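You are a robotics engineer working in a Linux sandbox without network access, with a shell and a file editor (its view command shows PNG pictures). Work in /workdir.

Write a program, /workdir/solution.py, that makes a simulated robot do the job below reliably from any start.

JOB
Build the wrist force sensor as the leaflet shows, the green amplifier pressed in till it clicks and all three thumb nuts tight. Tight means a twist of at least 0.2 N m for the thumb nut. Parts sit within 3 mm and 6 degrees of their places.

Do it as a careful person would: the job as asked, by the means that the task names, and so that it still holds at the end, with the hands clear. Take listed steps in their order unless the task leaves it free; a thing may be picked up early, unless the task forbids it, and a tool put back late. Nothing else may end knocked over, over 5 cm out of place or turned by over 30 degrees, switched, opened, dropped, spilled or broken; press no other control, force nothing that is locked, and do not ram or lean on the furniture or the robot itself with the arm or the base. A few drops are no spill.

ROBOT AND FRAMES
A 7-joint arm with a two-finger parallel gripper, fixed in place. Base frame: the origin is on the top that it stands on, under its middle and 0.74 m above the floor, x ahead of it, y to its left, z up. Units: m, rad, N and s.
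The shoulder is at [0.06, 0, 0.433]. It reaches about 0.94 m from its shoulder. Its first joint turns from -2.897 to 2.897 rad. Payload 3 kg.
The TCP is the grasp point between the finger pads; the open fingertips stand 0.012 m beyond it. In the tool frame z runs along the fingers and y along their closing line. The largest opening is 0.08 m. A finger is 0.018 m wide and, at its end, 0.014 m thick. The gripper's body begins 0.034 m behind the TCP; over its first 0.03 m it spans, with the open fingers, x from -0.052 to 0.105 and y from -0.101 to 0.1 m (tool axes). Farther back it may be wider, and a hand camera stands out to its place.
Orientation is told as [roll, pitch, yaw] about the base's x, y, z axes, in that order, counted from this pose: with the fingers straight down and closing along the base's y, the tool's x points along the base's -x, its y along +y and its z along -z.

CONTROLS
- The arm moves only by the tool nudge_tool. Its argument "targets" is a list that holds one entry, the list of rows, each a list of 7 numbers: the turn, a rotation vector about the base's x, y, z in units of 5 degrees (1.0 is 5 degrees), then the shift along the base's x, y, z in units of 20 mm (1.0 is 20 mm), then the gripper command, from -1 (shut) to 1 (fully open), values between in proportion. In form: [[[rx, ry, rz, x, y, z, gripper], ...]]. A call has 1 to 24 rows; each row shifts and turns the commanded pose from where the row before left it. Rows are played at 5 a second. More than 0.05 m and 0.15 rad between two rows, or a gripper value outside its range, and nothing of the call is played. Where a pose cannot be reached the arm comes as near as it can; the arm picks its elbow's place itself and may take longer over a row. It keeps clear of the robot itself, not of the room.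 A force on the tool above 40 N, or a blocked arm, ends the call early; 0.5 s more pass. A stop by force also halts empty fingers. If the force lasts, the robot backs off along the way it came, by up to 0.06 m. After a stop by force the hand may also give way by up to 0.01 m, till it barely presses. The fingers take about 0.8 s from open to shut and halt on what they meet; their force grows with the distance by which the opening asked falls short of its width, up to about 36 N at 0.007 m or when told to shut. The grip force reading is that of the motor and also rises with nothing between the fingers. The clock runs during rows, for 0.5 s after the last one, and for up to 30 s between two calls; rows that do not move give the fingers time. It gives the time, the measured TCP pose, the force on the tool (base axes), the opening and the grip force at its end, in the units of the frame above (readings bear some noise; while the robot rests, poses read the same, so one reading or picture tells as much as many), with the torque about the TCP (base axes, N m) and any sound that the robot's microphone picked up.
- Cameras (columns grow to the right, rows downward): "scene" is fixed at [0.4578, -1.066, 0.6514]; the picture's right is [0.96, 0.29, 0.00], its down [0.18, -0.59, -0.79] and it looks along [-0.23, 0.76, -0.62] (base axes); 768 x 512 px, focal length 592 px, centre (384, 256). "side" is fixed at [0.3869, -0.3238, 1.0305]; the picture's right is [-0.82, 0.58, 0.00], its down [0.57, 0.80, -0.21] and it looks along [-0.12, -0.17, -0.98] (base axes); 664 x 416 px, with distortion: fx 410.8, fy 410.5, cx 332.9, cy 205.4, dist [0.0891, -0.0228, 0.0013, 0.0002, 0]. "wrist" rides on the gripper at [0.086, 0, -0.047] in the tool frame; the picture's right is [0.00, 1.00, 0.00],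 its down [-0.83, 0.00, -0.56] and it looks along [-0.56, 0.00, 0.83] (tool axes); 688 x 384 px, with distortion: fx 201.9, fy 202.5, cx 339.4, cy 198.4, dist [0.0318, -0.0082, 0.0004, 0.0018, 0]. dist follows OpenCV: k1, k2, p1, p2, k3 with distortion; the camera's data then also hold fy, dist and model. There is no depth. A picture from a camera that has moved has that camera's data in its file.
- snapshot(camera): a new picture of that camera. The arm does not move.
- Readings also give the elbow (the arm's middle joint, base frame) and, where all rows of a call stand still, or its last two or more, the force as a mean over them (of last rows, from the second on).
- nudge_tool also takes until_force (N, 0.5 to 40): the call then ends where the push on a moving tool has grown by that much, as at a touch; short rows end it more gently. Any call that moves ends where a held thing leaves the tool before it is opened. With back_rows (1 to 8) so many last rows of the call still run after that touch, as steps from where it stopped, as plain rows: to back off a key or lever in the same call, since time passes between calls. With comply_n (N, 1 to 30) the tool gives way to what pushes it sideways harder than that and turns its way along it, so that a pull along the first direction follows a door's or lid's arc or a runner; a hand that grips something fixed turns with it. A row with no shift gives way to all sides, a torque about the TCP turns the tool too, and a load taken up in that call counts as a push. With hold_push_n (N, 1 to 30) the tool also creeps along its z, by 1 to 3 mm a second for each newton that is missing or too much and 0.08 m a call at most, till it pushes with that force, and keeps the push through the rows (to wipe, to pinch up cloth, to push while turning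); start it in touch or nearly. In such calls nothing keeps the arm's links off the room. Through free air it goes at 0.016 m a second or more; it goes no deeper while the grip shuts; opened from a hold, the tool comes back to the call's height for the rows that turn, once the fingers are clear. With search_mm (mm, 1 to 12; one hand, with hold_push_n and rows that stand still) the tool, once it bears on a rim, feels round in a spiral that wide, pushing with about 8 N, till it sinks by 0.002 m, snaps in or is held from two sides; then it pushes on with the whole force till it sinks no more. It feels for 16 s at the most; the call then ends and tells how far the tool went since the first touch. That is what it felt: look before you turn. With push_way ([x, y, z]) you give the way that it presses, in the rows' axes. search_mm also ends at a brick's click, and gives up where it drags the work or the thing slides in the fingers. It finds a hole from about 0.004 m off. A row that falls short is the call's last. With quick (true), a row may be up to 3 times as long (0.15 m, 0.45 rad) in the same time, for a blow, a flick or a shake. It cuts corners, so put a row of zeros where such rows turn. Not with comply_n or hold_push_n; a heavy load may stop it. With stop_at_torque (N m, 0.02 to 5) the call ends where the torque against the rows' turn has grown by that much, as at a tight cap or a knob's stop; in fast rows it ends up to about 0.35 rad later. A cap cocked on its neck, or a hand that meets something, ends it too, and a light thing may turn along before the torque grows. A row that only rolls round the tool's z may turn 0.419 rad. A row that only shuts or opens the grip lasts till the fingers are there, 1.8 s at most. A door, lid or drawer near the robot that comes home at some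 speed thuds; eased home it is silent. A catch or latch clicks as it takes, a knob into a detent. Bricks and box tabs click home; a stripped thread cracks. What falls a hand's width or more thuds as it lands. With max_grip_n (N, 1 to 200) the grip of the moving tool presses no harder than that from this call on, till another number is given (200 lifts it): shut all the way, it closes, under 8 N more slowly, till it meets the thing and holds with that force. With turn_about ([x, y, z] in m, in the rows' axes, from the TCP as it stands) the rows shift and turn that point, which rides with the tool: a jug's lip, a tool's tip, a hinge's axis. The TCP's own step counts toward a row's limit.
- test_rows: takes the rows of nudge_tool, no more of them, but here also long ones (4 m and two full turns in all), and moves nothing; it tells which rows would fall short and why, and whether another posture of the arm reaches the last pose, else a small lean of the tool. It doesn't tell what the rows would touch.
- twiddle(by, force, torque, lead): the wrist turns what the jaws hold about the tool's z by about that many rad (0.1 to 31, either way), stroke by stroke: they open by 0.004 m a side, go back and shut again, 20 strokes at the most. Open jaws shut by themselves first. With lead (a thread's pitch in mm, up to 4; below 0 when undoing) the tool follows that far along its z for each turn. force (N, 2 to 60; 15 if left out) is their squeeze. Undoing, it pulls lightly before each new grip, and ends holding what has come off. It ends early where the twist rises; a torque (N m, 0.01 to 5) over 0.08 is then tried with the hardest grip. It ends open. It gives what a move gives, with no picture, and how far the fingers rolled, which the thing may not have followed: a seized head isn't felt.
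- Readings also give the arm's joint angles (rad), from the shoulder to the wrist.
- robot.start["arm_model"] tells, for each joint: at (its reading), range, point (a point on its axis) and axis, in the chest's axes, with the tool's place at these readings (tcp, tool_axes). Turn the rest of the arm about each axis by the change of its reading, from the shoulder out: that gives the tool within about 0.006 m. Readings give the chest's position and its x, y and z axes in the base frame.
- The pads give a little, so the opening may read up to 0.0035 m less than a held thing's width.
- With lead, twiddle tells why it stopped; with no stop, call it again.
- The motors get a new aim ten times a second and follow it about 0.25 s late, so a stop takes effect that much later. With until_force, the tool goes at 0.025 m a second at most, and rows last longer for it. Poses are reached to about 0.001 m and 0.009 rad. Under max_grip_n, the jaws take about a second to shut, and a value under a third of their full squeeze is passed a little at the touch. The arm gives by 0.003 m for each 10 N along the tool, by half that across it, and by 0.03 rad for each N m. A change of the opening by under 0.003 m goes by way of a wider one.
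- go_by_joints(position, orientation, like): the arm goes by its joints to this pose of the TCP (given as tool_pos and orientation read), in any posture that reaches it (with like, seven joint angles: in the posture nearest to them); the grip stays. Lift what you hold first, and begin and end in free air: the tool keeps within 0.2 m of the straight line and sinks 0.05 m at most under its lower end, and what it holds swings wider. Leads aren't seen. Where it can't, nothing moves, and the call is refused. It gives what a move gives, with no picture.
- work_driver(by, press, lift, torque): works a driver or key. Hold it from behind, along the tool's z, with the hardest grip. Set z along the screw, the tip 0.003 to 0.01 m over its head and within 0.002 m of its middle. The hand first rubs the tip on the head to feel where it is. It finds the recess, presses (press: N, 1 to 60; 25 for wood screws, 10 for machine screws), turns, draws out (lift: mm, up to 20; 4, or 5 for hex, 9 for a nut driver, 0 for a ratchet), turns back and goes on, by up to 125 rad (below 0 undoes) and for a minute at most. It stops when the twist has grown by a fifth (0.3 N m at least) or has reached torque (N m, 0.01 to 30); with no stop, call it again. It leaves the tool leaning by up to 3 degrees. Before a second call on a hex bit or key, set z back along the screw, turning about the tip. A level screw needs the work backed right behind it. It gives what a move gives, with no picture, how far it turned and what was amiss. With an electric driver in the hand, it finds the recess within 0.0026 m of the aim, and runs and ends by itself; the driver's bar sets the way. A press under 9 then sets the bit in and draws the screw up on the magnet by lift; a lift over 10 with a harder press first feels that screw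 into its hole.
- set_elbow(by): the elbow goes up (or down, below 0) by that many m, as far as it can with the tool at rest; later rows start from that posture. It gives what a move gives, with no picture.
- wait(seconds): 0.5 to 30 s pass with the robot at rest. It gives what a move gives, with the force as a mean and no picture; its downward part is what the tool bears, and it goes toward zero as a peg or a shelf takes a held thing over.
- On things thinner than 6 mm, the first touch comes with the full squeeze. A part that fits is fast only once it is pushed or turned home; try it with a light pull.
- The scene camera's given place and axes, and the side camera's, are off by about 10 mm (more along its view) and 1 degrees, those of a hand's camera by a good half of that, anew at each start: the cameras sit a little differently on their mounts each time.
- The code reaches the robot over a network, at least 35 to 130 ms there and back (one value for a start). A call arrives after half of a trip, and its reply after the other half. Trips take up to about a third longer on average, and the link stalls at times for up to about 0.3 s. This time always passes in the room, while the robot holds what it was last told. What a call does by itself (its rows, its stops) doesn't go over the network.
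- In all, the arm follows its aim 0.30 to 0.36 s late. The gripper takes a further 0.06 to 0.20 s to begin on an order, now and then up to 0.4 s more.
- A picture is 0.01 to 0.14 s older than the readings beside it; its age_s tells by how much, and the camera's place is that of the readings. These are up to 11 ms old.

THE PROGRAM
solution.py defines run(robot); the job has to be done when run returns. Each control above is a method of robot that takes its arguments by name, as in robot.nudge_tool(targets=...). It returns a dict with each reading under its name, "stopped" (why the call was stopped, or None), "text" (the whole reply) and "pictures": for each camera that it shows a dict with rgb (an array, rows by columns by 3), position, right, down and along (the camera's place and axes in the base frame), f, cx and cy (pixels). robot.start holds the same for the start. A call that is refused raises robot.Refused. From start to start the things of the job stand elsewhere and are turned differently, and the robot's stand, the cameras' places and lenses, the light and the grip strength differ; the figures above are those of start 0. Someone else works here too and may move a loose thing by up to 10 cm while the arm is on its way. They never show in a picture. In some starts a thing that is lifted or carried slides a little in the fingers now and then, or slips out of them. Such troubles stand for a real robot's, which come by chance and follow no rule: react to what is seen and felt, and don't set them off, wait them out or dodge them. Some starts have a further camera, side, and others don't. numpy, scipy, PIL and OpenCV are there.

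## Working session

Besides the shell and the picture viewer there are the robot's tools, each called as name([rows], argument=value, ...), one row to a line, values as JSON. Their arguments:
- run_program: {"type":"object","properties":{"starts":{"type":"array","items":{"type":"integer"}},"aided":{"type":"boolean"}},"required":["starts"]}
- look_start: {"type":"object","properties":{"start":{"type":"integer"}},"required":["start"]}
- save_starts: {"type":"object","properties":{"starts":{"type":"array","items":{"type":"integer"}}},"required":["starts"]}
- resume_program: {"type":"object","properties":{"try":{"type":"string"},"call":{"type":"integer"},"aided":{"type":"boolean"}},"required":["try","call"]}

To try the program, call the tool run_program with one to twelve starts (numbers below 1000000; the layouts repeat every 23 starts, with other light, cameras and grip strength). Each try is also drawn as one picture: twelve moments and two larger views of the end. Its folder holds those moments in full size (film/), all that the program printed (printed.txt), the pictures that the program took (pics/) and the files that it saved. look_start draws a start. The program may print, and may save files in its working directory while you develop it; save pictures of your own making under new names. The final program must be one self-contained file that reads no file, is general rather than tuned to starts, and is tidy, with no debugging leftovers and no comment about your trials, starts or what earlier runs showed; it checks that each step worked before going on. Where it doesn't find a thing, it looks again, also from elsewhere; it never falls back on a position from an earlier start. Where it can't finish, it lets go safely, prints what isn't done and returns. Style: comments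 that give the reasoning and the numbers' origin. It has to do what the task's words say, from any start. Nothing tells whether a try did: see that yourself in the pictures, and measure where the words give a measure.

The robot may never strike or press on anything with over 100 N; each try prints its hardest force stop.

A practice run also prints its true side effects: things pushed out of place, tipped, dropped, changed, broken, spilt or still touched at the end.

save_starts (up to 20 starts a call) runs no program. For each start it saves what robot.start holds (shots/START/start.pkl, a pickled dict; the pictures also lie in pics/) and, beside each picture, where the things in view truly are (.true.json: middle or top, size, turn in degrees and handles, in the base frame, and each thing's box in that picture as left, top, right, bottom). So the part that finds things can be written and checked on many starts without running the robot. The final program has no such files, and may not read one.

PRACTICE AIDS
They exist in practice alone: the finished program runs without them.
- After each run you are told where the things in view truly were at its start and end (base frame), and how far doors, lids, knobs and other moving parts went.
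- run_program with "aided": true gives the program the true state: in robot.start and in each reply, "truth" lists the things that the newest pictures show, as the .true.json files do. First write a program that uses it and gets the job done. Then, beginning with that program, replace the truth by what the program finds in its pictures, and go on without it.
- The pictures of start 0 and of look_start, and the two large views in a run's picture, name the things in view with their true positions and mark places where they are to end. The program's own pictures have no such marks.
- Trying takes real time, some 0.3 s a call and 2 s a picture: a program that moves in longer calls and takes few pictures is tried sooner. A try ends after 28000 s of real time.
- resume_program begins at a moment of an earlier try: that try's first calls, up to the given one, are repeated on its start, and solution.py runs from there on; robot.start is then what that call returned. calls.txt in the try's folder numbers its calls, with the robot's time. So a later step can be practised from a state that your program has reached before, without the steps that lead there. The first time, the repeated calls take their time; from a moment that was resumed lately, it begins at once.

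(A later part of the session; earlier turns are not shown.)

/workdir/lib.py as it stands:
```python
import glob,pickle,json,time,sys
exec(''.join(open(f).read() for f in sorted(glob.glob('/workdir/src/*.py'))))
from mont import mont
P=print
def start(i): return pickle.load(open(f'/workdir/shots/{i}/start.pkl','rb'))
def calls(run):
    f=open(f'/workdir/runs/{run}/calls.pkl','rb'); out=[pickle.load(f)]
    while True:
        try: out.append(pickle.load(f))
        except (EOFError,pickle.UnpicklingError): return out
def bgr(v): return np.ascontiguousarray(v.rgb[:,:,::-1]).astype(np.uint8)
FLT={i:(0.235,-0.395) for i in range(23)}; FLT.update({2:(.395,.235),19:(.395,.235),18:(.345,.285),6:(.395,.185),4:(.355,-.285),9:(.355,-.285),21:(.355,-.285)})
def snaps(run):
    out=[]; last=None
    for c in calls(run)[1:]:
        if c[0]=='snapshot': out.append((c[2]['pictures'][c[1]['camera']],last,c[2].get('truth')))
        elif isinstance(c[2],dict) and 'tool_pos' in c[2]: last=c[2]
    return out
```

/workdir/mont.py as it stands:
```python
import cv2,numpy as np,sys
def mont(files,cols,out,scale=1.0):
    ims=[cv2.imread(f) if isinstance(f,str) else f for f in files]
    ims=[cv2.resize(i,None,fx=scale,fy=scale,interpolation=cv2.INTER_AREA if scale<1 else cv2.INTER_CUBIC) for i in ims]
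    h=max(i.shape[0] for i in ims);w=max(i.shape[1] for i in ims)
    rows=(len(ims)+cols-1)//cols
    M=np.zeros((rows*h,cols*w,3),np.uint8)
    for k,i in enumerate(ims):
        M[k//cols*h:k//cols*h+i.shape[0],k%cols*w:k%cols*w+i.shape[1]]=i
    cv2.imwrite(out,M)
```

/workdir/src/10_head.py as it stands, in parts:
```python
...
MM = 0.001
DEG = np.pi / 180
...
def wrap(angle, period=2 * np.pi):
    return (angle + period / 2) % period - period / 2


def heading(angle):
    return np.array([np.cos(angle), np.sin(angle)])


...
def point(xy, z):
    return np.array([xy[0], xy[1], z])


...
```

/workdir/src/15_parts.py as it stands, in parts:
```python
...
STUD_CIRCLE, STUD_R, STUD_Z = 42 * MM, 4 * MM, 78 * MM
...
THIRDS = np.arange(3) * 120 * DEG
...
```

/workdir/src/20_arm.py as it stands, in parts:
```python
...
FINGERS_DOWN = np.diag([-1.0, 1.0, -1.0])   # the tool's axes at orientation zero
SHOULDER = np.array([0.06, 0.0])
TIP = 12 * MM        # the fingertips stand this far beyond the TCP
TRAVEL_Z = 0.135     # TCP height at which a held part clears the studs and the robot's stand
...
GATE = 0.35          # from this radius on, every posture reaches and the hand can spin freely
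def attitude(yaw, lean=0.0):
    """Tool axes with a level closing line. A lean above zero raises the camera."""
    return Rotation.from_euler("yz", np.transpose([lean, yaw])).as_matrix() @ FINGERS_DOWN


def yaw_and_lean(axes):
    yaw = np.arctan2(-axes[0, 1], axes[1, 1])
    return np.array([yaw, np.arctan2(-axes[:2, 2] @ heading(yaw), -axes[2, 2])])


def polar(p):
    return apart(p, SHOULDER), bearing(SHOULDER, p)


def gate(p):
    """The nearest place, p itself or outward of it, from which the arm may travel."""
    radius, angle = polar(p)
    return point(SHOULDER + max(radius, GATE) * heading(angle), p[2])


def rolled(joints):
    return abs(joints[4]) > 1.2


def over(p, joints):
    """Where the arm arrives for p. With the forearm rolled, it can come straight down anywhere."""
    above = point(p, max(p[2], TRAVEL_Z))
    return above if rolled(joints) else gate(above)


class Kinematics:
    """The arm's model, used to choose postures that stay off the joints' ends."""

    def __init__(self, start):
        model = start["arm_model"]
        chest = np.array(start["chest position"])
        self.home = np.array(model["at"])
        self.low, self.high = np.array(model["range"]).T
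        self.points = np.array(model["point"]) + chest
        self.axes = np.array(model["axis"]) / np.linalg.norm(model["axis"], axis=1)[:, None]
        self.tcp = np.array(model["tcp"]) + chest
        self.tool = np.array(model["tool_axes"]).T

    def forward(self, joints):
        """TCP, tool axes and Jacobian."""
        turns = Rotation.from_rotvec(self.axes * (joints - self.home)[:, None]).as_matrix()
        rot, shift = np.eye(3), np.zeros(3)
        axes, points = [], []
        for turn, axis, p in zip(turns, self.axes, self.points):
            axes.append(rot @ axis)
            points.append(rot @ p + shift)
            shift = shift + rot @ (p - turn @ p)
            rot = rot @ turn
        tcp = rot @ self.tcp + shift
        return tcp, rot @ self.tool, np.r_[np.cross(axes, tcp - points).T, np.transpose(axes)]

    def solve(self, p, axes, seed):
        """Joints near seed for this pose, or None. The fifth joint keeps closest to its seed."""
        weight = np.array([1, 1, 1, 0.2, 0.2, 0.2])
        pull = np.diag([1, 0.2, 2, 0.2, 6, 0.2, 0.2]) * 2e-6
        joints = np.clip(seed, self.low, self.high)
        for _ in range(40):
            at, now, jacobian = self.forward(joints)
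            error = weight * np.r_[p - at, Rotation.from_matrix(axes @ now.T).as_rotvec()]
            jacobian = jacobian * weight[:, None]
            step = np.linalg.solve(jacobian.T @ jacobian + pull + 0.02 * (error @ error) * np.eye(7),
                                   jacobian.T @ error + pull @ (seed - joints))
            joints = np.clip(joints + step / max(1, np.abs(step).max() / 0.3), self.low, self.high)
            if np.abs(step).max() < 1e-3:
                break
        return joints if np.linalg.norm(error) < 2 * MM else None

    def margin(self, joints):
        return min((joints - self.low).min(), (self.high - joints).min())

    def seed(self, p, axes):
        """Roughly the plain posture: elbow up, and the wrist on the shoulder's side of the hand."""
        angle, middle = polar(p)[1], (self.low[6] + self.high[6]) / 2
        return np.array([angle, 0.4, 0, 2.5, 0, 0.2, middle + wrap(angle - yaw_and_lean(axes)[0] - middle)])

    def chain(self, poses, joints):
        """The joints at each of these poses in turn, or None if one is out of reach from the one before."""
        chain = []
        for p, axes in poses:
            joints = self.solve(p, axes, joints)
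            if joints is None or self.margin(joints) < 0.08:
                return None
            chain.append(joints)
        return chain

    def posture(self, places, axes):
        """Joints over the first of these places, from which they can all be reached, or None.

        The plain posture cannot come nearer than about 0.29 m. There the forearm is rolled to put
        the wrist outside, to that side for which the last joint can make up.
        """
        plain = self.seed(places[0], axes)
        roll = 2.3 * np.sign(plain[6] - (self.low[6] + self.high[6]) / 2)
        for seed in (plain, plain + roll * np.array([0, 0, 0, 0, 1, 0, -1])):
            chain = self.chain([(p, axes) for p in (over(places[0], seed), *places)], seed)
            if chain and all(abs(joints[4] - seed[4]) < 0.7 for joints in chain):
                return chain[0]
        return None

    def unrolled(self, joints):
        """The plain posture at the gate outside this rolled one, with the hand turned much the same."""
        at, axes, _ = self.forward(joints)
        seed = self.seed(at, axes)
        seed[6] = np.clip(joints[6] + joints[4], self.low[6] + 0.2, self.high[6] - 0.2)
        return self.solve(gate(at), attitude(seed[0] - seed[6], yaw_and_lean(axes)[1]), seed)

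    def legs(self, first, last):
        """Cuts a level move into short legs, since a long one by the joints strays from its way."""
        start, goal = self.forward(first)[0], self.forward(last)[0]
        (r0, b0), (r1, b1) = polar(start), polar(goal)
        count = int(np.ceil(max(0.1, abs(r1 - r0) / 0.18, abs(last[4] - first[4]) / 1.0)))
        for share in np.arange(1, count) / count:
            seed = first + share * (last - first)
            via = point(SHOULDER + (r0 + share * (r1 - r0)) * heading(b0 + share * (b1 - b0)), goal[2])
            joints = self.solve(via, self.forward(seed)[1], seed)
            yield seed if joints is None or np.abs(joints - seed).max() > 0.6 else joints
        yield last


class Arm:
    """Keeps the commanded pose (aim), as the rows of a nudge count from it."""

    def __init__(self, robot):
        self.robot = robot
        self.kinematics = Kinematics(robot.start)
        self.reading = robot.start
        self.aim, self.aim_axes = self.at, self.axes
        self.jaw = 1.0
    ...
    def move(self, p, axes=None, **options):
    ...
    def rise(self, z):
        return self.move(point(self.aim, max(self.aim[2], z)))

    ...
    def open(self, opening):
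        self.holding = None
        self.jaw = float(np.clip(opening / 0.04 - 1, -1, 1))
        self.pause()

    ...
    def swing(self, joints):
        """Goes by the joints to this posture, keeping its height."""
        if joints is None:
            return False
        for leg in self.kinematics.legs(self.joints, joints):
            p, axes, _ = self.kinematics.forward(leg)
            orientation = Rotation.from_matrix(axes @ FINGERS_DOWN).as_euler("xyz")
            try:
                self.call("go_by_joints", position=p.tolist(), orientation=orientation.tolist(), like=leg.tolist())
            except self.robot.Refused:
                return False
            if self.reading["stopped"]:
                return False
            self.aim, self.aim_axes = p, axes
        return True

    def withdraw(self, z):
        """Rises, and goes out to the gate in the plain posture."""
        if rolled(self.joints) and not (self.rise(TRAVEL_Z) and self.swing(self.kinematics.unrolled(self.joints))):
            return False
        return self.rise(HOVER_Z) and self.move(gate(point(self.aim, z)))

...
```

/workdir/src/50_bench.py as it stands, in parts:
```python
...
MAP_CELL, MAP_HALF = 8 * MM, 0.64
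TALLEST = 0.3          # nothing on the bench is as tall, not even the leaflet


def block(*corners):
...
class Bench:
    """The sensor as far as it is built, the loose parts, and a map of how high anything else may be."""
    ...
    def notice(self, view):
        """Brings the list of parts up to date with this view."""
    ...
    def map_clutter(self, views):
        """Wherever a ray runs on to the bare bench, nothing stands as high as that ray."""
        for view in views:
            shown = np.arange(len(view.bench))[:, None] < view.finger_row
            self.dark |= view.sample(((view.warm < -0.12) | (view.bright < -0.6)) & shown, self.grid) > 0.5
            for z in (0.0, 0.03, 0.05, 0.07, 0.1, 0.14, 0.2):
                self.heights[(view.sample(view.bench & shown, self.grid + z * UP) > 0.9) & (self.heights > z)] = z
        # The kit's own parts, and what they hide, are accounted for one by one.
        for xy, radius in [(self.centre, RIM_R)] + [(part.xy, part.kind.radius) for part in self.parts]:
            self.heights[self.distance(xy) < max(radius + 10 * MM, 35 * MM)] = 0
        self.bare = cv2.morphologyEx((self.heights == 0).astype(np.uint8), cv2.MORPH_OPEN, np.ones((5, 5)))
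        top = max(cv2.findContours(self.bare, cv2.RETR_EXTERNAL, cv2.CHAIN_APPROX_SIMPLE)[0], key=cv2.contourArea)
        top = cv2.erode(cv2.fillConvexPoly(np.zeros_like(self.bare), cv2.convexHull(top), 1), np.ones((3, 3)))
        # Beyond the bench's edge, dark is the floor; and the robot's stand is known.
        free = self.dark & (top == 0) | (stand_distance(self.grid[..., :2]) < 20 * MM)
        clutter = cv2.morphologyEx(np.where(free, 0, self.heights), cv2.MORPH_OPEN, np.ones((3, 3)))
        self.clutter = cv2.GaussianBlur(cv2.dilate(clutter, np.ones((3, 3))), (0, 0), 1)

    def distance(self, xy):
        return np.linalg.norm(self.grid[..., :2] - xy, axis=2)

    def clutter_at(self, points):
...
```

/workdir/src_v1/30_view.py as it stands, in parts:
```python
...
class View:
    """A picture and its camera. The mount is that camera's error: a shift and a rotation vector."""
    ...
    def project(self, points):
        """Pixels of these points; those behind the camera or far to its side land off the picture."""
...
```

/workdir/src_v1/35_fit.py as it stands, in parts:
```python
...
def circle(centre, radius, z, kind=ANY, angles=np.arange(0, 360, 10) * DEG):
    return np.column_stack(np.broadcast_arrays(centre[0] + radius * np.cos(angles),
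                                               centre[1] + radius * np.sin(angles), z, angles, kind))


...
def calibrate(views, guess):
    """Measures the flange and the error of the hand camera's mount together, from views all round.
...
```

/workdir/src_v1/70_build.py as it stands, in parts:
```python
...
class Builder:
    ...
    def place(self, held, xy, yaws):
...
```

```bash
cd /workdir; cat > t19.py <<'E'
from lib import *
K=Kinematics(start(0))
np.set_printoptions(linewidth=200,suppress=True,precision=2)
for q in ([-1.2, 0.6, -0.0, 2.5, -2.3, -0.0, 0.0],[-0.8, 0.5, 0.1, 2.6, 2.3, -0.0, 0.1],[-0.9, 0.3, 0.7, 2.8, 2.2, -0.2, -1.6],[-0.4, 0.4, 0.5, 2.7, 2.3, -0.3, -1.7]):
    q=np.array(q); p,ax,_=K.forward(q); y=yaw_and_lean(ax)[0]; q=K.solve(p,attitude(y),q)
    print('start',p*1000,'r',polar(p)[0],q)
    for G in (0.33,0.38):
      for db in (-0.25,0,0.25):
        goal=point(SHOULDER+G*heading(polar(p)[1]+db*np.sign(q[4])),p[2]); seed=K.seed(goal,ax); seed[6]=np.clip(q[6]+q[4],K.low[6]+.2,K.high[6]-.2)
        g=K.solve(goal,attitude(seed[0]-seed[6]),seed)
        if g is None: print('none'); continue
        F=[K.forward(j) for j in np.linspace(q,g,11)]
        P_=np.array([f[0] for f in F]); tilt=[np.degrees(np.arccos(-f[1][2,2])) for f in F]
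        print(G,db,g,'dz',np.round([(P_[:,2]-p[2]).min()*1000,(P_[:,2]-p[2]).max()*1000]),'tilt',round(max(tilt),1),'side',np.round([wrap(polar(x)[1]-polar(p)[1])*polar(x)[0]*1000 for x in P_[::2]]),'r',np.round([polar(x)[0]*1000 for x in P_[::2]]))
E
python t19.py; python t16.py 0 19 6 2>&1 | cut -c1-200 | head -60
```

```text
start [ 227.91 -251.35   57.67] r 0.3022739510359639 [-1.07  0.62 -0.11  2.47 -2.29 -0.09  0.03]
0.33 -0.25 [-0.73  0.56 -0.    2.78  0.   -0.2  -2.26] dz [-0.  5.] tilt nan side [ -0.  58.  96. 112. 107.  83.] r [302. 318. 339. 352. 350. 330.]
0.33 0 [-0.98  0.56 -0.    2.78  0.   -0.2  -2.26] dz [-0.  5.] tilt nan side [-0. 42. 62. 60. 37. -0.] r [302. 318. 339. 352. 350. 330.]
0.33 0.25 [-1.23  0.56 -0.    2.78  0.   -0.2  -2.26] dz [-0.  5.] tilt nan side [ -0.  26.  28.   7. -33. -83.] r [302. 318. 339. 352. 350. 330.]
0.38 -0.25 [-0.73  0.57 -0.    2.65  0.   -0.08 -2.26] dz [-0.  3.] tilt nan side [ -0.  51.  86. 103. 105.  95.] r [302. 332. 362. 383. 390. 380.]
0.38 0 [-0.98  0.57 -0.    2.65  0.   -0.08 -2.26] dz [-0.  3.] tilt nan side [-0. 35. 50. 46. 27. -0.] r [302. 332. 362. 383. 390. 380.]
0.38 0.25 [-1.23  0.57 -0.    2.65  0.   -0.08 -2.26] dz [-0.  3.] tilt nan side [ -0.  18.  14. -12. -51. -95.] r [302. 332. 362. 383. 390. 380.]
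start [ 234.77 -215.49   79.05] r 0.27745403715404093 [-0.77  0.53  0.11  2.57  2.3  -0.07  0.13]
0.33 -0.25 [-1.14  0.47 -0.    2.82  0.   -0.15  1.88] dz [0. 4.] tilt nan side [  -0.  -53.  -89. -105. -102.  -83.] r [277. 299. 324. 341. 344. 330.]
0.33 0 [-0.89  0.47 -0.    2.82  0.   -0.15  1.88] dz [0. 4.] tilt nan side [ -0. -38. -56. -54. -33.  -0.] r [277. 299. 324. 341. 344. 330.]
0.33 0.25 [-0.64  0.47 -0.    2.82  0.   -0.14  1.88] dz [0. 4.] tilt nan side [ -0. -23. -24.  -2.  36.  83.] r [277. 299. 324. 341. 344. 330.]
0.38 -0.25 [-1.14  0.49 -0.    2.68 -0.   -0.03  1.88] dz [0. 2.] tilt nan side [  -0.  -47.  -79.  -96. -100.  -95.] r [277. 313. 348. 373. 384. 380.]
0.38 0 [-0.89  0.49 -0.    2.68 -0.   -0.03  1.88] dz [0. 2.] tilt nan side [ -0. -31. -44. -40. -23.  -0.] r [277. 313. 348. 373. 384. 380.]
0.38 0.25 [-0.64  0.49 -0.    2.68 -0.   -0.03  1.88] dz [0. 2.] tilt nan side [ -0. -15.  -9.  16.  54.  95.] r [277. 313. 348. 373. 384. 380.]
start [266.48 -96.57 141.76] r 0.22794573024253106 [-0.71  0.26  0.56  2.82  2.17 -0.17 -1.51]
0.33 -0.25 [-0.69  0.19 -0.    2.9  -0.    0.05  0.66] dz [-1.  1.] tilt nan side [ -0. -37. -60. -73. -79. -83.] r [228. 273. 309. 331. 338. 330.]
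0.33 0 [-0.44  0.19 -0.    2.9  -0.    0.05  0.66] dz [-1.  1.] tilt nan side [ -0. -23. -29. -23. -11.  -0.] r [228. 273. 309. 331. 338. 330.]
0.33 0.25 [-0.19  0.19 -0.    2.9  -0.    0.05  0.66] dz [-1.  1.] tilt nan side [ -0. -10.   2.  26.  56.  83.] r [228. 273. 309. 331. 338. 330.]
0.38 -0.25 [-0.69  0.25 -0.    2.75 -0.    0.13  0.66] dz [-3.  1.] tilt nan side [ -0. -30. -50. -65. -78. -95.] r [228. 285. 332. 363. 379. 380.]
0.38 0 [-0.44  0.25 -0.    2.75 -0.    0.13  0.66] dz [-3.  1.] tilt nan side [ -0. -16. -17. -10.  -2.  -0.] r [228. 285. 332. 363. 379. 380.]
0.38 0.25 [-0.19  0.25 -0.    2.75 -0.    0.13  0.66] dz [-3.  1.] tilt nan side [-0. -1. 16. 44. 74. 95.] r [228. 285. 332. 363. 379. 380.]
start [284.02 -38.24 130.43] r 0.22725645704331293 [-0.2   0.29  0.3   2.78  2.3  -0.12 -1.68]
0.33 -0.25 [-0.42  0.24 -0.    2.89 -0.    0.01  0.61] dz [-0.  2.] tilt nan side [ -0. -42. -70. -83. -86. -83.] r [227. 268. 305. 329. 337. 330.]
0.33 0 [-0.17  0.24 -0.    2.89 -0.    0.01  0.61] dz [-0.  2.] tilt nan side [ -0. -29. -39. -34. -18.  -0.] r [227. 268. 305. 329. 337. 330.]
0.33 0.25 [ 0.08  0.24 -0.    2.89 -0.    0.01  0.61] dz [-0.  2.] tilt nan side [ -0. -15.  -9.  16.  49.  83.] r [227. 268. 305. 329. 337. 330.]
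0.38 -0.25 [-0.42  0.3  -0.    2.74 -0.    0.1   0.61] dz [-2.  1.] tilt nan side [ -0. -36. -60. -75. -85. -95.] r [227. 281. 328. 361. 378. 380.]
0.38 0 [-0.17  0.3  -0.    2.74 -0.    0.1   0.61] dz [-2.  1.] tilt nan side [ -0. -22. -27. -20.  -9.  -0.] r [227. 281. 328. 361. 378. 380.]
0.38 0.25 [ 0.08  0.3  -0.    2.74 -0.    0.1   0.61] dz [-2.  1.] tilt nan side [-0. -8.  6. 34. 66. 95.] r [227. 281. 328. 361. 378. 380.]
layout 0 15
   fier r 0.331 lean 0   cost 0.4 t 0.0 0.0 0 12 [36, 36, 36, 36, 58, 76]
   cell r 0.404 lean 0   cost 0.4 t 0.1 0.1 0 20 [36, 36, 36, 36, 36, 36, 36, 36, 36, 36]
   cell r 0.256 lean 0 R cost 0.4 t 0.1 0.1 0 19 [36, 36, 36, 36, 36, 36, 36, 36, 36, 36]
   cell r 0.232 lean 0 R cost 0.4 t 0.2 0.1 0 29 [36, 36, 36, 36, 36, 36, 36, 36, 36, 36, 36, 36, 36, 36, 36]
    cap r 0.497 lean 0   cost 0.4 t 0.1 0.1 0 12 [36, 36, 36, 36, 36, 47]
    cap r 0.309 lean 0 R cost 0.4 t 0.1 0.1 0 20 [36, 36, 36, 36, 36, 36, 36, 36, 36, 47]
    cap r 0.394 lean 0   cost 0.4 t 0.0 0.1 0 24 [36, 36, 36, 36, 36, 36, 36, 36, 36, 36, 36, 47]
   ring r 0.665 lean 0   cost 0.4 t 0.1 0.1 0 15 [42, 42, 42, 42, 72, 90, 90, 90]
   late r 0.566 lean 0   cost 0.5 t 0.1 0.0 0 12 [42, 54, 90, 90, 90, 90]
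   bush r 0.348 lean 0   cost 2.3 t 0.9 0.1 0 14 [36, 36, 36, 36, 36, 48, 84]
   bush r 0.536 lean 0   cost 0.4 t 0.1 0.1 0 21 [36, 36, 36, 36, 36, 36, 36, 36, 36, 66, 84]
   bush r 0.407 lean 0   cost 0.4 t 0.1 0.1 0 27 [36, 36, 36, 36, 36, 36, 36, 36, 36, 36, 36, 36, 66, 84]
    nut r 0.370 lean 0   cost 0.4 t 0.1 0.1 0 13 [36, 36, 36, 36, 36, 70, 84]
    nut r 0.192 lean -25   cost 5.9 t 0.3 0.6 0 14 [36, 36, 36, 36, 36, 36, 36]
    nut r 0.318 lean 0   cost 0.4 t 0.1 0.2 0 40 [36, 36, 36, 36, 36, 36, 36, 36, 36, 36, 36, 40, 40, 40, 36, 37, 36, 36, 52, 84]
layout 19 15
   fier r 0.345 lean 0   cost 0.5 t 0.0 0.1 0 18 [36, 36, 36, 36, 36, 36, 58, 84, 66]
   cell r 0.400 lean 0   cost 0.4 t 0.1 0.1 0 20 [36, 36, 36, 36, 36, 36, 36, 36, 36, 36]
   cell r 0.352 lean 0   cost 0.4 t 0.1 0.0 0 10 [36, 36, 36, 36, 36]
   cell r 0.406 lean 0   cost 0.5 t 0.2 0.2 0 53 [36, 36, 36, 36, 36, 36, 36, 36, 36, 36, 36, 36, 36, 36, 36, 36, 36, 36, 36, 36, 36, 36, 36, 36, 36, 36, 36]
    cap r 0.333 lean 0   cost 0.4 t 0.1 0.1 0 21 [36, 36, 36, 36, 36, 36, 36, 36, 36, 36, 47]
    cap r 0.395 lean 0   cost 0.4 t 0.1 0.1 0 25 [36, 36, 36, 36, 36, 36, 36, 36, 36, 36, 36, 36, 47]
    cap r 0.231 lean 50   cost 8.0 t 0.7 0.5 0 43 [121, 85, 49, 36, 36, 36, 36, 36, 36, 36, 36, 39, 61, 79, 65, 65, 56, 41, 49, 41, 36, 36]
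   ring r 0.621 lean 0   cost 0.4 t 0.1 0.0 0 14 [42, 42, 42, 72, 90, 90, 90]
   late r 0.536 lean 0   cost 0.4 t 0.1 0.1 0 17 [42, 42, 42, 42, 72, 90, 90, 90, 90]
   bush r 0.287 lean 0 R cost 0.4 t 0.1 0.1 0 24 [36, 36, 36, 36, 36, 36, 36, 36, 36, 36, 48, 84]
   bush r 0.549 lean 0   cost 0.4 t 0.1 0.0 0 12 [36, 36, 36, 36, 48, 84]
   bush r 0.198 lean 0 R cost 0.5 t 0.2 0.3 1 28 [36, 36, 36, 36, 36, 36, 36, 36, 36, 36, 36, 36, 48, 84]
    nut r 0.423 lean 0   cost 0.4 t 0.1 0.1 0 21 [36, 36, 45, 36, 36, 36, 36, 36, 36, 70, 84]
    nut r 0.323 lean 0   cost 0.4 t 0.1 0.1 0 28 [36, 36, 36, 36, 36, 36, 36, 36, 36, 36, 36, 36, 52, 84]
    nut r 0.299 lean 0   cost 0.4 t 0.1 0.8 1 32 [36, 36, 36, 36, 36, 36, 36, 36, 36, 40, 36, 36, 36, 36, 48, 84]
layout 6 15
   fier r 0.490 lean 0   cost 0.4 t 0.0 0.0 0 14 [36, 36, 36, 36, 40, 76, 58]
   cell r 0.497 lean 0   cost 0.4 t 0.1 0.0 0 12 [36, 36, 36, 36, 36, 36]
   cell r 0.226 lean 40   cost 6.4 t 0.6 0.2 0 19 [36, 36, 36, 36, 36, 36, 36, 36, 36, 36]
   cell r 0.312 lean 0 R cost 0.4 t 0.1 0.2 0 55 [36, 36, 36, 36, 36, 36, 36, 36, 36, 36, 36, 36, 36, 36, 36, 36, 36, 36, 36, 36, 36, 36, 36, 36, 36, 36, 36, 36]
    cap r 0.303 lean 0   cost 0.5 t 0.1 0.0 0 18 [36, 36, 36, 36, 36, 36, 36, 36, 47]
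    cap r 0.302 lean 0   cost 0.4 t 0.1 0.0 0 13 [36, 36, 36, 36, 36, 36, 47]
    cap r 0.338 lean 0 R cost 0.4 t 0.1 0.1 0 35 [36, 36, 36, 36, 36, 36, 36, 36, 36, 36, 36, 36, 36, 36, 36, 36, 36, 47]
   ring r 0.612 lean 0   cost 0.4 t 0.1 0.0 0 15 [42, 42, 42, 54, 90, 72, 90, 90]
   late r 0.521 lean 0   cost 0.4 t 0.0 0.0 0 12 [42, 54, 90, 90, 90, 90]
   bush r 0.496 lean 0   cost 0.5 t 0.2 0.1 0 15 [36, 36, 36, 36, 36, 36, 66, 84]
   bush r 0.425 lean 0   cost 0.5 t 0.1 0.0 0 9 [36, 36, 36, 66, 84]
   bush r 0.306 lean 0   cost 0.4 t 0.1 0.5 1 31 [36, 36, 36, 36, 36, 36, 36, 36, 36, 36, 36, 36, 36, 36, 66, 84]
    nut r 0.265 lean 0 R cost 0.5 t 0.1 0.1 0 27 [70, 59, 37, 36, 36, 36, 36, 36, 36, 36, 36, 36, 70, 84]
    nut r 0.382 lean 0   cost 0.4 t 0.0 0.1 0 26 [36, 36, 36, 36, 36, 36, 36, 36, 36, 36, 36, 52, 84]
    nut r 0.351 lean 0 R cost 0.5 t 0.2 0.4 1 22 [36, 36, 36, 36, 36, 36, 36, 36, 36, 48, 84]/workdir/t19.py:13: RuntimeWarning: invalid value encountered in arccos
  P_=np.array([f[0] for f in F]); tilt=[np.degrees(np.arccos(-f[1][2,2])) for f in F]
```

```bash
cd /workdir; cat > t20.py <<'E'
from lib import *
np.set_printoptions(linewidth=200,suppress=True,precision=2)
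data=[]
for s in (0,1,3,4,9,13,14):
    C=calls(f'017_start{s}'); K=Kinematics(C[0]); last=C[0]
    for c in C[1:]:
        if not(isinstance(c[2],dict) and 'joint angles' in c[2]): continue
        r=c[2]
        if c[0]=='nudge_tool' and not r['stopped'] and 'out of reach' not in r['text'] and 'hold_push_n' not in c[1]:
            q0,q1=np.array(last['joint angles']),np.array(r['joint angles'])
            rows=np.array(c[1]['targets'][0])
            if np.abs(q1-q0).max()>0.25 and np.abs(rows[:,2]).max()<2: data.append((K,q0,q1,rows,r['time']-last['time']))
        last=r
print(len(data))
pickle.dump([d[1:] for d in data],open('nud.pkl','wb'))
def sim(K,q,rows,W):
    p,ax,_=K.forward(q); q=q.copy()
    for row in rows:
        for h in range(2):
            p=p+row[3:6]*0.01; ax=Rotation.from_rotvec(row[:3]*2.5*DEG).as_matrix()@ax
            for _ in range(2):
                at,now,J=K.forward(q); e=np.r_[p-at,Rotation.from_matrix(ax@now.T).as_rotvec()]
                Jw=J*W; q=q+W*(Jw.T@np.linalg.solve(Jw@Jw.T+1e-6*np.eye(6),e))
    return q
E=[]
for K,q0,q1,rows,t in data[::2]:
    q=sim(K,q0,rows,np.ones(7)); E.append(np.abs(q-q1).max())
    if E[-1]>0.2: print(q0,q1,q,round(t,1))
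print(np.percentile(E,[50,75,90,100]),len(E))
E
python t20.py | tail -50
```

```text
212
[-0.43  0.45 -0.63  2.56  0.91  0.33  1.25] [-0.7  -0.31 -0.54  2.61 -0.21  0.82  2.07] [-0.35 -0.41 -0.89  2.59 -0.42  0.87  2.23] 2.7
[0.01 0.02 0.05 0.36] 106
```

```bash
cd /workdir; cat >> lib.py <<'E'
def mkview(p,last,mount):
    axes=Rotation.from_euler('xyz',last['orientation']).as_matrix()@FINGERS_DOWN
    return View(p,mount,np.array(last['tool_pos'])+axes@(11*MM,0,TIP+2*MM))
def numbered(run):
    out={}; last=None
    for n,c in enumerate(calls(run)[1:],1):
        if c[0]=='snapshot': out[n]=(c[2]['pictures'][c[1]['camera']],last,c[2].get('truth'))
        elif isinstance(c[2],dict) and 'tool_pos' in c[2]: last=c[2]
    return out
def survey(run):
    views=[mkview(p,l,np.zeros(6)) for p,l,t in snaps(run)[:8]]
    c,yaw,m=calibrate(views,np.array(FLT[int(run.split('start')[1])%23]))
    b=Bench(c,yaw)
    for v in views: b.notice(v)
    b.map_clutter(views)
    return b,views,m
def crop(v,p,half=30,k=5,gain=1.6):
    u,w=v.project(np.array(p)).astype(int); im=cv2.copyMakeBorder(bgr(v),half*4,half*4,half*4,half*4,0)
    u,w=np.clip(u,-2*half,688+2*half),np.clip(w,-2*half,384+2*half)
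    return cv2.resize(np.clip(im[w+3*half:w+5*half,u+3*half:u+5*half]*gain,0,255).astype(np.uint8),None,fx=k,fy=k,interpolation=cv2.INTER_CUBIC)
E
grep -n "snap" runs/017_start4/out.txt | sed -n 10,18p | tr '\n' ' '; grep -n "snap" runs/017_start14/out.txt | awk -F: '$1>237 && $1<318' | tr '\n' ' '; python - <<'E'
from lib import *
rows=[]
for run,lo,hi,p in (('017_start4',68,86,(0.365,-0.095,0.008)),('017_start1',55,73,(0.279,-0.254,0.008)),('017_start14',200,218,(0.171,-0.319,0.01)),('017_start14',262,277,(0.171,-0.319,0.01))):
    b,views,m=survey(run); N=numbered(run); ns=[n for n in N if lo<=n<=hi][:4]; print(ns)
    ims=[crop(mkview(*N[n][:2],m),p) for n in ns]; rows.append(np.hstack(ims+[ims[0]*0]*(4-len(ims))))
cv2.imwrite('v/a.png',np.vstack(rows))
E
```

```text
55: #50 snap wrist 60: #55 snap wrist 65: #60 snap wrist 70: #65 snap wrist 76: #70 snap wrist 81: #75 snap wrist 86: #80 snap wrist 91: #85 snap wrist 128: #110 snap wrist 243: #206 snap wrist 246: #209 snap wrist 249: #212 snap wrist 252: #215 snap wrist 258: #220 snap wrist 263: #225 snap wrist 266: #228 snap wrist 269: #231 snap wrist 273: #234 snap wrist 276: #237 snap wrist 279: #240 snap wrist 282: #243 snap wrist 286: #246 snap wrist 291: #251 snap wrist 296: #256 snap wrist 301: #261 snap wrist 307: #266 snap wrist 310: #269 snap wrist 313: #272 snap wrist 316: #275 snap wrist [70, 75, 80, 85]
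[57, 62, 67, 72]
[206, 209, 212, 215]
[266, 269, 272, 275]
```

View /workdir/v/a.png

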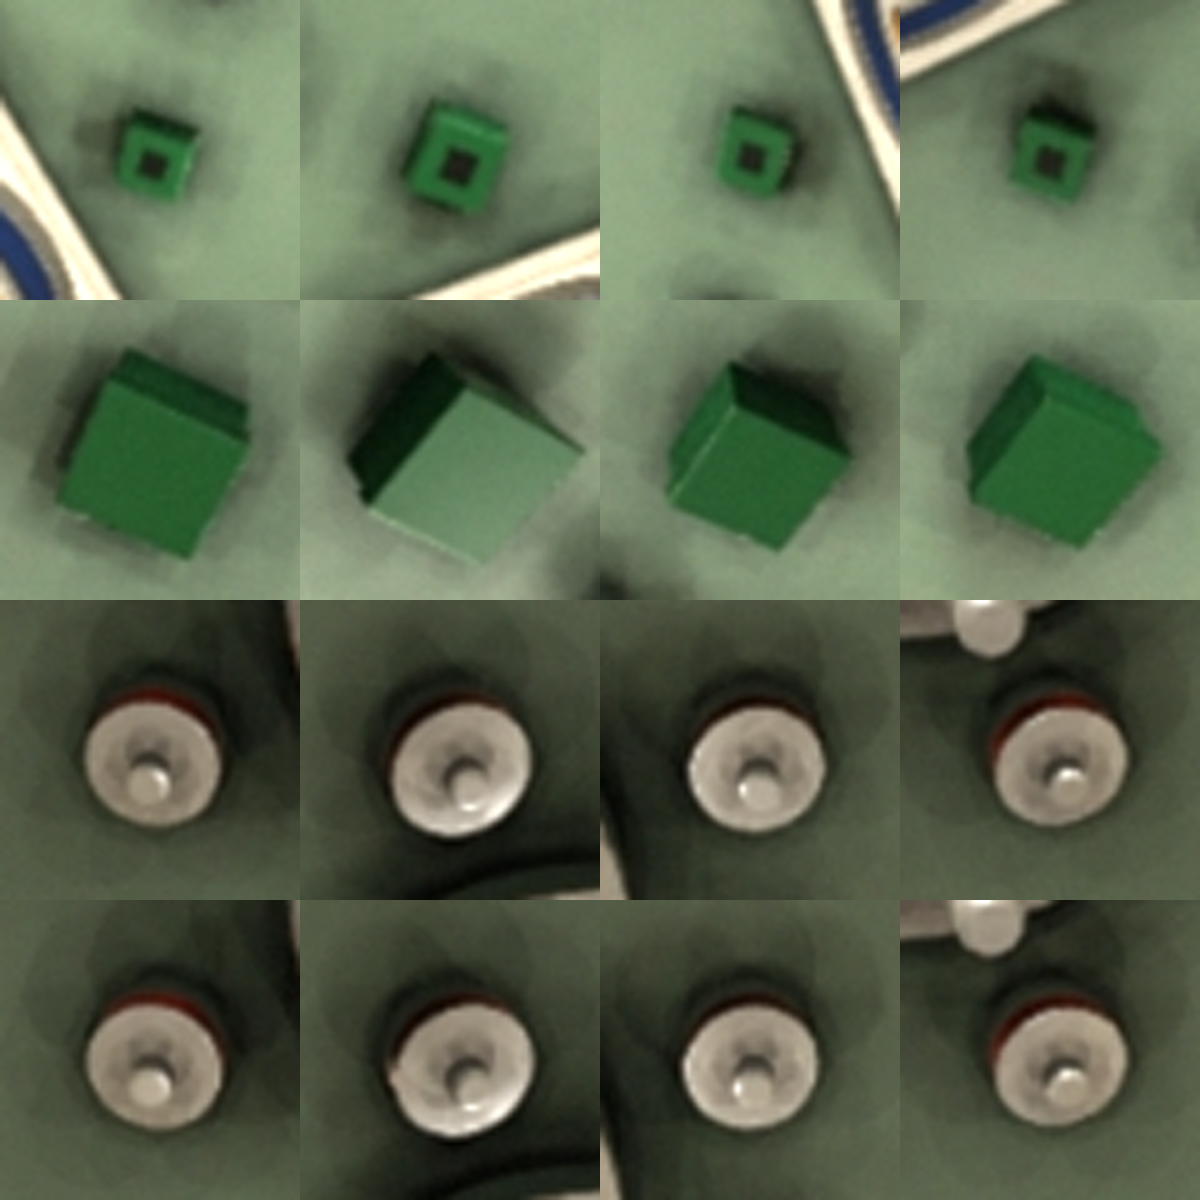

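```bash
cd /workdir; grep -n "snap" runs/017_start3/out.txt | awk '{print $2}' | tr '\n' ' '; python - <<'E'
from lib import *
rows=[]
for run in ('017_start3','017_start13'):
    b,views,m=survey(run); N=numbered(run)
    L=open(f'runs/{run}/out.txt').read().split('\n'); ns=[int(L[i-1].split()[0][1:]) for i,l in enumerate(L) if l.startswith('RES shows')]
    rec=[int(L[i-k].split()[0][1:]) for i,l in enumerate(L) if l.startswith('RES recentre') for k in (1,4)]
    ns=[ns[1],ns[7],ns[8],ns[-1]]+[n for n in rec if n in N][:1]
    ims=[]
    for n in ns:
        v=mkview(*N[n][:2],m); im=np.clip(bgr(v)*1.4,0,255).astype(np.uint8); im=cv2.resize(im,None,fx=2,fy=2,interpolation=cv2.INTER_CUBIC)
        for t in THIRDS:
            for p in v.project(circle(b.centre+STUD_CIRCLE*heading(b.yaw+t),STUD_R,STUD_Z)[::3,:3]): cv2.circle(im,tuple(np.rint(p*2+0.5).astype(int).tolist()),0,(0,0,255),1)
        u,w=(v.project(point(b.centre,0.06))*2).astype(int); im=cv2.copyMakeBorder(im,200,200,200,200,0); ims.append(im[w+20:w+380,u+20:u+380])
    rows.append(np.hstack(ims+[ims[0]*0]*(5-len(ims))))
cv2.imwrite('v/a.png',np.vstack(rows))
E
```

```text
#4 #7 #10 #13 #18 #23 #28 #33 #40 #52 #56 #61 #73 #81 #100 #107 #123 #131 #145 #150 #163 #173 #196 #202 #217 #222 #230 #236 #241 #257 #262 #278 #283 #300 #305 #310 #316 #323 #335 #340 #540 #543 #546 #549 #554 #559 #564 #569 #575 #580 #585 #590 #595 #598 #601 #604 #608 #611 #614 #617 #875 #880 #885 #890 #894 #897 #900 #903 #907 #912 #917 #922 #928 #931 #934 #937 #941 #944 #947 #950 #962 #965 #968 #971 #975 #980 #985 #990 #995 #998 #1001 #1004 #1008 #1011 #1014 #1017 #1022 #1027 #1033 #1038 #1045 #1062 #1065 #1068 #1071 #1076 #1081 #1086 #1091 #1095 #1098 #1101 #1104 #1109 #1114 #1119 #1124 #1128 #1131 #1134 #1137 #1142 #1147 #1152 #1157 #1163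 #1168 #1173 #1178 #1182 #1185 #1188 #1191 #1197 #1202 #1207 #1212 #1216 #1219 #1222 #1225 #1229 #1234 #1239 #1244 #1249 #1252 #1255 #1258 #1262 #1267 #1272 #1277 #1282 #1287 #1292 #1297 #1302 #1305 #1308 #1311 #1314 #1317 #1320 #1323 #1328 #1333 #1344 #1360 #1363 #1366 #1371 #1376 #1381 #1386 #1390 #1393 #1396 #1399 #1403 #1408 #1413 #1418 #1423 #1428 #1433 #1438 #1443 #1448 #1455 #1460 #1465 #1470 
```

View /workdir/v/a.png

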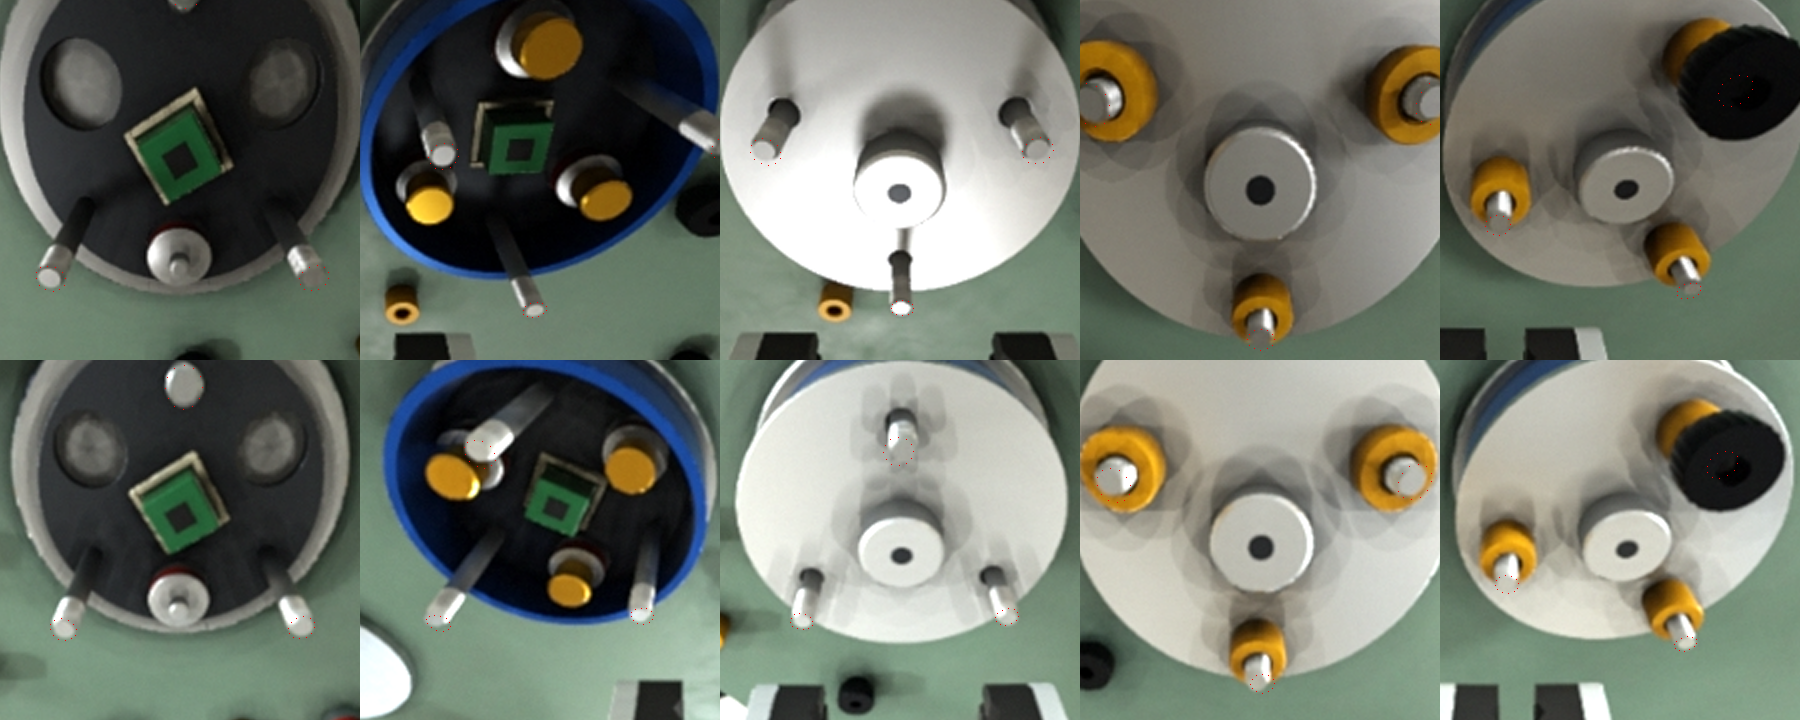

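```bash
cd /workdir; cp -r src src_v2; python - <<'E'
import re
p='src/20_arm.py'; s=open(p).read()
a=s.index('class Kinematics:'); b=s.index('class Arm:')
s=s[:a]+'''class Kinematics:
    """The arm's model, used to choose postures that stay off the joints' ends and the walls."""

    def __init__(self, start):
        model = start["arm_model"]
        chest = np.array(start["chest position"])
        self.home = np.array(model["at"])
        self.low, self.high = np.array(model["range"]).T
        self.points = np.array(model["point"]) + chest
        self.axes = np.array(model["axis"]) / np.linalg.norm(model["axis"], axis=1)[:, None]
        self.tcp = np.array(model["tcp"]) + chest
        self.tool = np.array(model["tool_axes"]).T
        self.open_side = polar(self.tcp)[1]   # a direction in which there is room for the elbow

    def forward(self, joints):
        """TCP, tool axes, Jacobian and elbow."""
        turns = Rotation.from_rotvec(self.axes * (joints - self.home)[:, None]).as_matrix()
        rot, shift = np.eye(3), np.zeros(3)
        axes, points = [], []
        for turn, axis, p in zip(turns, self.axes, self.points):
            axes.append(rot @ axis)
            points.append(rot @ p + shift)
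            shift = shift + rot @ (p - turn @ p)
            rot = rot @ turn
        tcp = rot @ self.tcp + shift
        return tcp, rot @ self.tool, np.r_[np.cross(axes, tcp - points).T, np.transpose(axes)], points[3]

    def solve(self, p, axes, seed, pull=(1, 0.2, 2, 0.2, 3, 0.2, 0.2)):
        """Joints near seed for this pose, or None. The pull tells how closely each one keeps to its seed."""
        weight = np.array([1, 1, 1, 0.2, 0.2, 0.2])
        pull = np.diag(pull) * 2e-6
        joints = np.clip(seed, self.low, self.high)
        for _ in range(40):
            at, now, jacobian, _ = self.forward(joints)
            error = weight * np.r_[p - at, Rotation.from_matrix(axes @ now.T).as_rotvec()]
            jacobian = jacobian * weight[:, None]
            step = np.linalg.solve(jacobian.T @ jacobian + pull + (0.02 * error @ error + 1e-7) * np.eye(7),
                                   jacobian.T @ error + pull @ (seed - joints))
            joints = np.clip(joints + step / max(1, np.abs(step).max() / 0.2), self.low, self.high)
            if np.abs(step).max() < 1e-3:
                break
        return joints if np.linalg.norm(error) < 2 * MM else None

    def safe(self, joints):
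        """Whether the joints are off their ends, and the elbow is over the hand or towards the open side.

        The bench may stand against a wall, 0.07 m beyond the robot's stand, and the elbow is 0.2 m thick.
        """
        tcp, _, _, elbow = self.forward(joints)
        angles = np.linspace(polar(tcp)[1], self.open_side, 5)
        aside = abs((elbow[:2] - SHOULDER) @ heading(angles + 90 * DEG)).min()
        return aside < 0.1 and min((joints - self.low).min(), (self.high - joints).min()) > 0.08

    def seed(self, p, axes):
        """Roughly the plain posture: elbow up, and the wrist on the shoulder's side of the hand."""
        angle, middle = polar(p)[1], (self.low[6] + self.high[6]) / 2
        return np.array([angle, 0.4, 0, 2.5, 0, 0.2, middle + wrap(angle - yaw_and_lean(axes)[0] - middle)])

    def chain(self, poses, joints):
        """The joints after nudges through these poses, or None. A nudge turns the joints as little as it can."""
        for p, axes in poses:
            joints = self.solve(p, axes, joints, pull=np.zeros(7))
            if joints is None or not self.safe(joints):
                return None
        return joints

    def posture(self, places, axes):
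        """Joints over the first of these places, from which nudges reach them all, or None.

        The plain posture cannot come nearer than about 0.29 m. There the forearm is rolled to put
        the wrist outside, to that side for which the last joint can make up.
        """
        plain = self.seed(places[0], axes)
        roll = 2.3 * np.sign(plain[6] - (self.low[6] + self.high[6]) / 2)
        for seed in (plain, plain + roll * np.array([0, 0, 0, 0, 1, 0, -1])):
            above = over(places[0], seed)
            joints = self.solve(above, axes, seed)
            if joints is not None and rolled(joints) == rolled(seed):
                if self.chain([(p, axes) for p in (above, *places)], joints) is not None:
                    return joints
        return None

    def unrolled(self, joints, reach=GATE):
        """The plain posture outside this rolled one, with the hand upright and turned much the same."""
        at, axes, *_ = self.forward(joints)
        seed = self.seed(at, axes)
        seed[6] = np.clip(joints[6] + joints[4], self.low[6] + 0.3, self.high[6] - 0.3)
        return self.solve(gate(at, reach), attitude(seed[0] - seed[6]), seed)

    def legs(self, first, last):
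        """Cuts a move in or out into short legs, since a long one by the joints strays from its height."""
        start, goal = self.forward(first)[0], self.forward(last)[0]
        (r0, b0), (r1, b1) = polar(start), polar(goal)
        count = 1 if rolled(first) or rolled(last) else int(abs(r1 - r0) / 0.18) + 1
        for share in np.arange(1, count) / count:
            seed = first + share * (last - first)
            via = point(SHOULDER + (r0 + share * (r1 - r0)) * heading(b0 + share * (b1 - b0)), goal[2])
            joints = self.solve(via, self.forward(seed)[1], seed)
            yield seed if joints is None else joints
        yield last


'''+s[b:]
s=s.replace('''def gate(p):
    """The nearest place, p itself or outward of it, from which the arm may travel."""
    radius, angle = polar(p)
    return point(SHOULDER + max(radius, GATE) * heading(angle), p[2])''','''def gate(p, reach=GATE):
    """The nearest place, p itself or outward of it, from which the arm may travel."""
    radius, angle = polar(p)
    return point(SHOULDER + max(radius, reach) * heading(angle), p[2])''')
s=s.replace("return abs(joints[4]) > 1.2","return abs(joints[4]) > 1.5")
s=s.replace("p, axes, _ = self.kinematics.forward(leg)","p, axes, *_ = self.kinematics.forward(leg)")
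a=s.index('    def withdraw(self, z):')
s=s[:a]+'''    def unroll(self):
        """Brings the arm into the plain posture. Where that is refused, it tries higher up and farther out."""
        for reach in GATE + np.array([0, 0.03, 0.06]):
            if not rolled(self.joints) or self.swing(self.kinematics.unrolled(self.joints, reach)):
                return True
            self.rise(TRAVEL_Z)
        return False

    def withdraw(self, z):
        """Rises to z, and goes out to the gate in the plain posture. A rolled one cannot rise far."""
        return self.rise(TRAVEL_Z) and self.unroll() and self.move(gate(point(self.aim, max(z, self.aim[2]))))

    def travel(self, p, axes, joints, z=TRAVEL_Z):
        """Goes round the robot's foot, no lower than z, to a pose in free air by the posture chosen for it."""
        plain = self.kinematics.unrolled(joints) if rolled(joints) else joints
        if plain is None:
            return False
        place, turn, *_ = self.kinematics.forward(plain)
        z = max(z, place[2], self.aim[2])
        stages = [self.kinematics.solve(point(place, z), turn, plain)] if z > place[2] + 10 * MM else []
        stages += [plain, joints] if rolled(joints) else [plain]
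        return self.withdraw(z) and all(map(self.swing, stages)) and self.move(p, axes)
'''
open(p,'w').write(s)

p='src/50_bench.py'; s=open(p).read()
s=s.replace('''TALLEST = 0.3          # nothing on the bench is as tall, not even the leaflet
''','''TALLEST = 0.3          # nothing on the bench is as tall, not even the leaflet
SLOPE = 1.4            # the leaflet leans back by 0.19 m over its 0.265 m
''')
s=s.replace('''        self.clutter = cv2.GaussianBlur(cv2.dilate(clutter, np.ones((3, 3))), (0, 0), 1)
''','''        clutter = cv2.GaussianBlur(cv2.dilate(clutter, np.ones((3, 3))), (0, 0), 1)
        # What no ray passes over is the leaflet or lies behind it, and rises from its foot no more steeply.
        depth = cv2.distanceTransform((clutter > 0.02).astype(np.uint8), cv2.DIST_L2, 5) * MAP_CELL
        self.clutter = np.minimum(clutter, 0.02 + SLOPE * depth)
''')
open(p,'w').write(s)
E
cat t16.py
```

```text
from lib import *
import json
NAMES={'amplifier module':AMPLIFIER,'load cell':CELL,'load cap':CAP,'housing ring':RING,'tool plate':PLATE,'preload bush':BUSH,'thumb nut':NUT}
class R:
    def __init__(s,i): s.start=start(i)
def truth(i):
    out=[]
    for f in glob.glob(f'shots/{i}/pics/*.true.json'):
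        T=json.load(open(f)); T=T['things'] if isinstance(T,dict) else T
        for t in T:
            if not any(o['name']==t['name'] and apart(o['centre'],t['centre'])<0.003 for o in out): out.append(t)
    return out
def setq(a,q,w):
    p,ax,_=a.kinematics.forward(q); a.aim,a.aim_axes=p,ax
    a.reading={'tool_pos':p,'orientation':Rotation.from_matrix(ax@FINGERS_DOWN).as_euler('xyz'),'joint angles':q,'gripper_width':w}
for i in map(int,sys.argv[1:]):
    a=Arm(R(i)); T=truth(i); fl=[t for t in T if 'flange' in t['name']]
    b=Bench(np.array(fl[0]['centre'][:2] if fl else FLT[i]),np.radians(fl[0]['yaw']-90) if fl else 0); b.clutter=np.zeros_like(b.heights); b.bare=(b.distance(b.centre)<0.25).astype(np.uint8)
    b.parts=[standing(NAMES[t['name']],t['centre'],np.radians(t['yaw']-90)) for t in T if t['name'] in NAMES]
    print('layout',i,len(b.parts)); K=a.kinematics
    for kind,n in STEPS:
        seat=b.seat(kind,n); ps=sorted([p for p in b.parts if p.kind is kind],key=lambda p:apart(p.xy,b.centre))
        if not ps: b.fitted.append((kind,n)); continue
        t=time.time(); part=ps[0]; g=plan_grasp(b,a,part,seat.yaw); t1=time.time()-t; b.parts.remove(part)
        if g is None: print('  NO GRASP',kind.name,part.xy); b.fitted.append((kind,n)); continue
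        q=K.chain([(g.hover,g.axes),(g.tcp,g.axes),(g.tcp+0.036*UP,g.axes)],g.joints)[-1]; ro=rolled(q)
        held=part.moved(-g.axes.T@g.tcp,g.axes.T)
        if ro: q=K.unrolled(q)
        if q is None: print('  NO UNROLL',kind.name); b.fitted.append((kind,n)); continue
        setq(a,q,kind.width); t=time.time()
        if g.lean: goals=[(p.tcp,p.axes) for p in islice(resting_places(b,a,held),6)]
        else: goals=[(seat.middle-attitude(y)@held.middle,attitude(y)) for y in sorted(hand_yaws(seat,held),key=lambda y:abs(wrap(y-yaw_and_lean(a.aim_axes)[0])))]
        for k,(tcp,ax) in enumerate(goals):
            way=low_way(b,a,held,tcp,ax)
            if way: break
        feet=way and [round(((p+x@held.middle)[2]-kind.height/2)*1000) for p,x in way]
        print('  ',kind.name[-4:],'r %.3f'%polar(part.xy)[0],'lean',round(g.lean/DEG),'R' if ro else ' ','cost %.1f'%g.cost,'t %.1f %.1f'%(t1,time.time()-t),k,len(way) if way else 'NO WAY',feet and feet[::2])
        b.fitted.append((kind,n))
```

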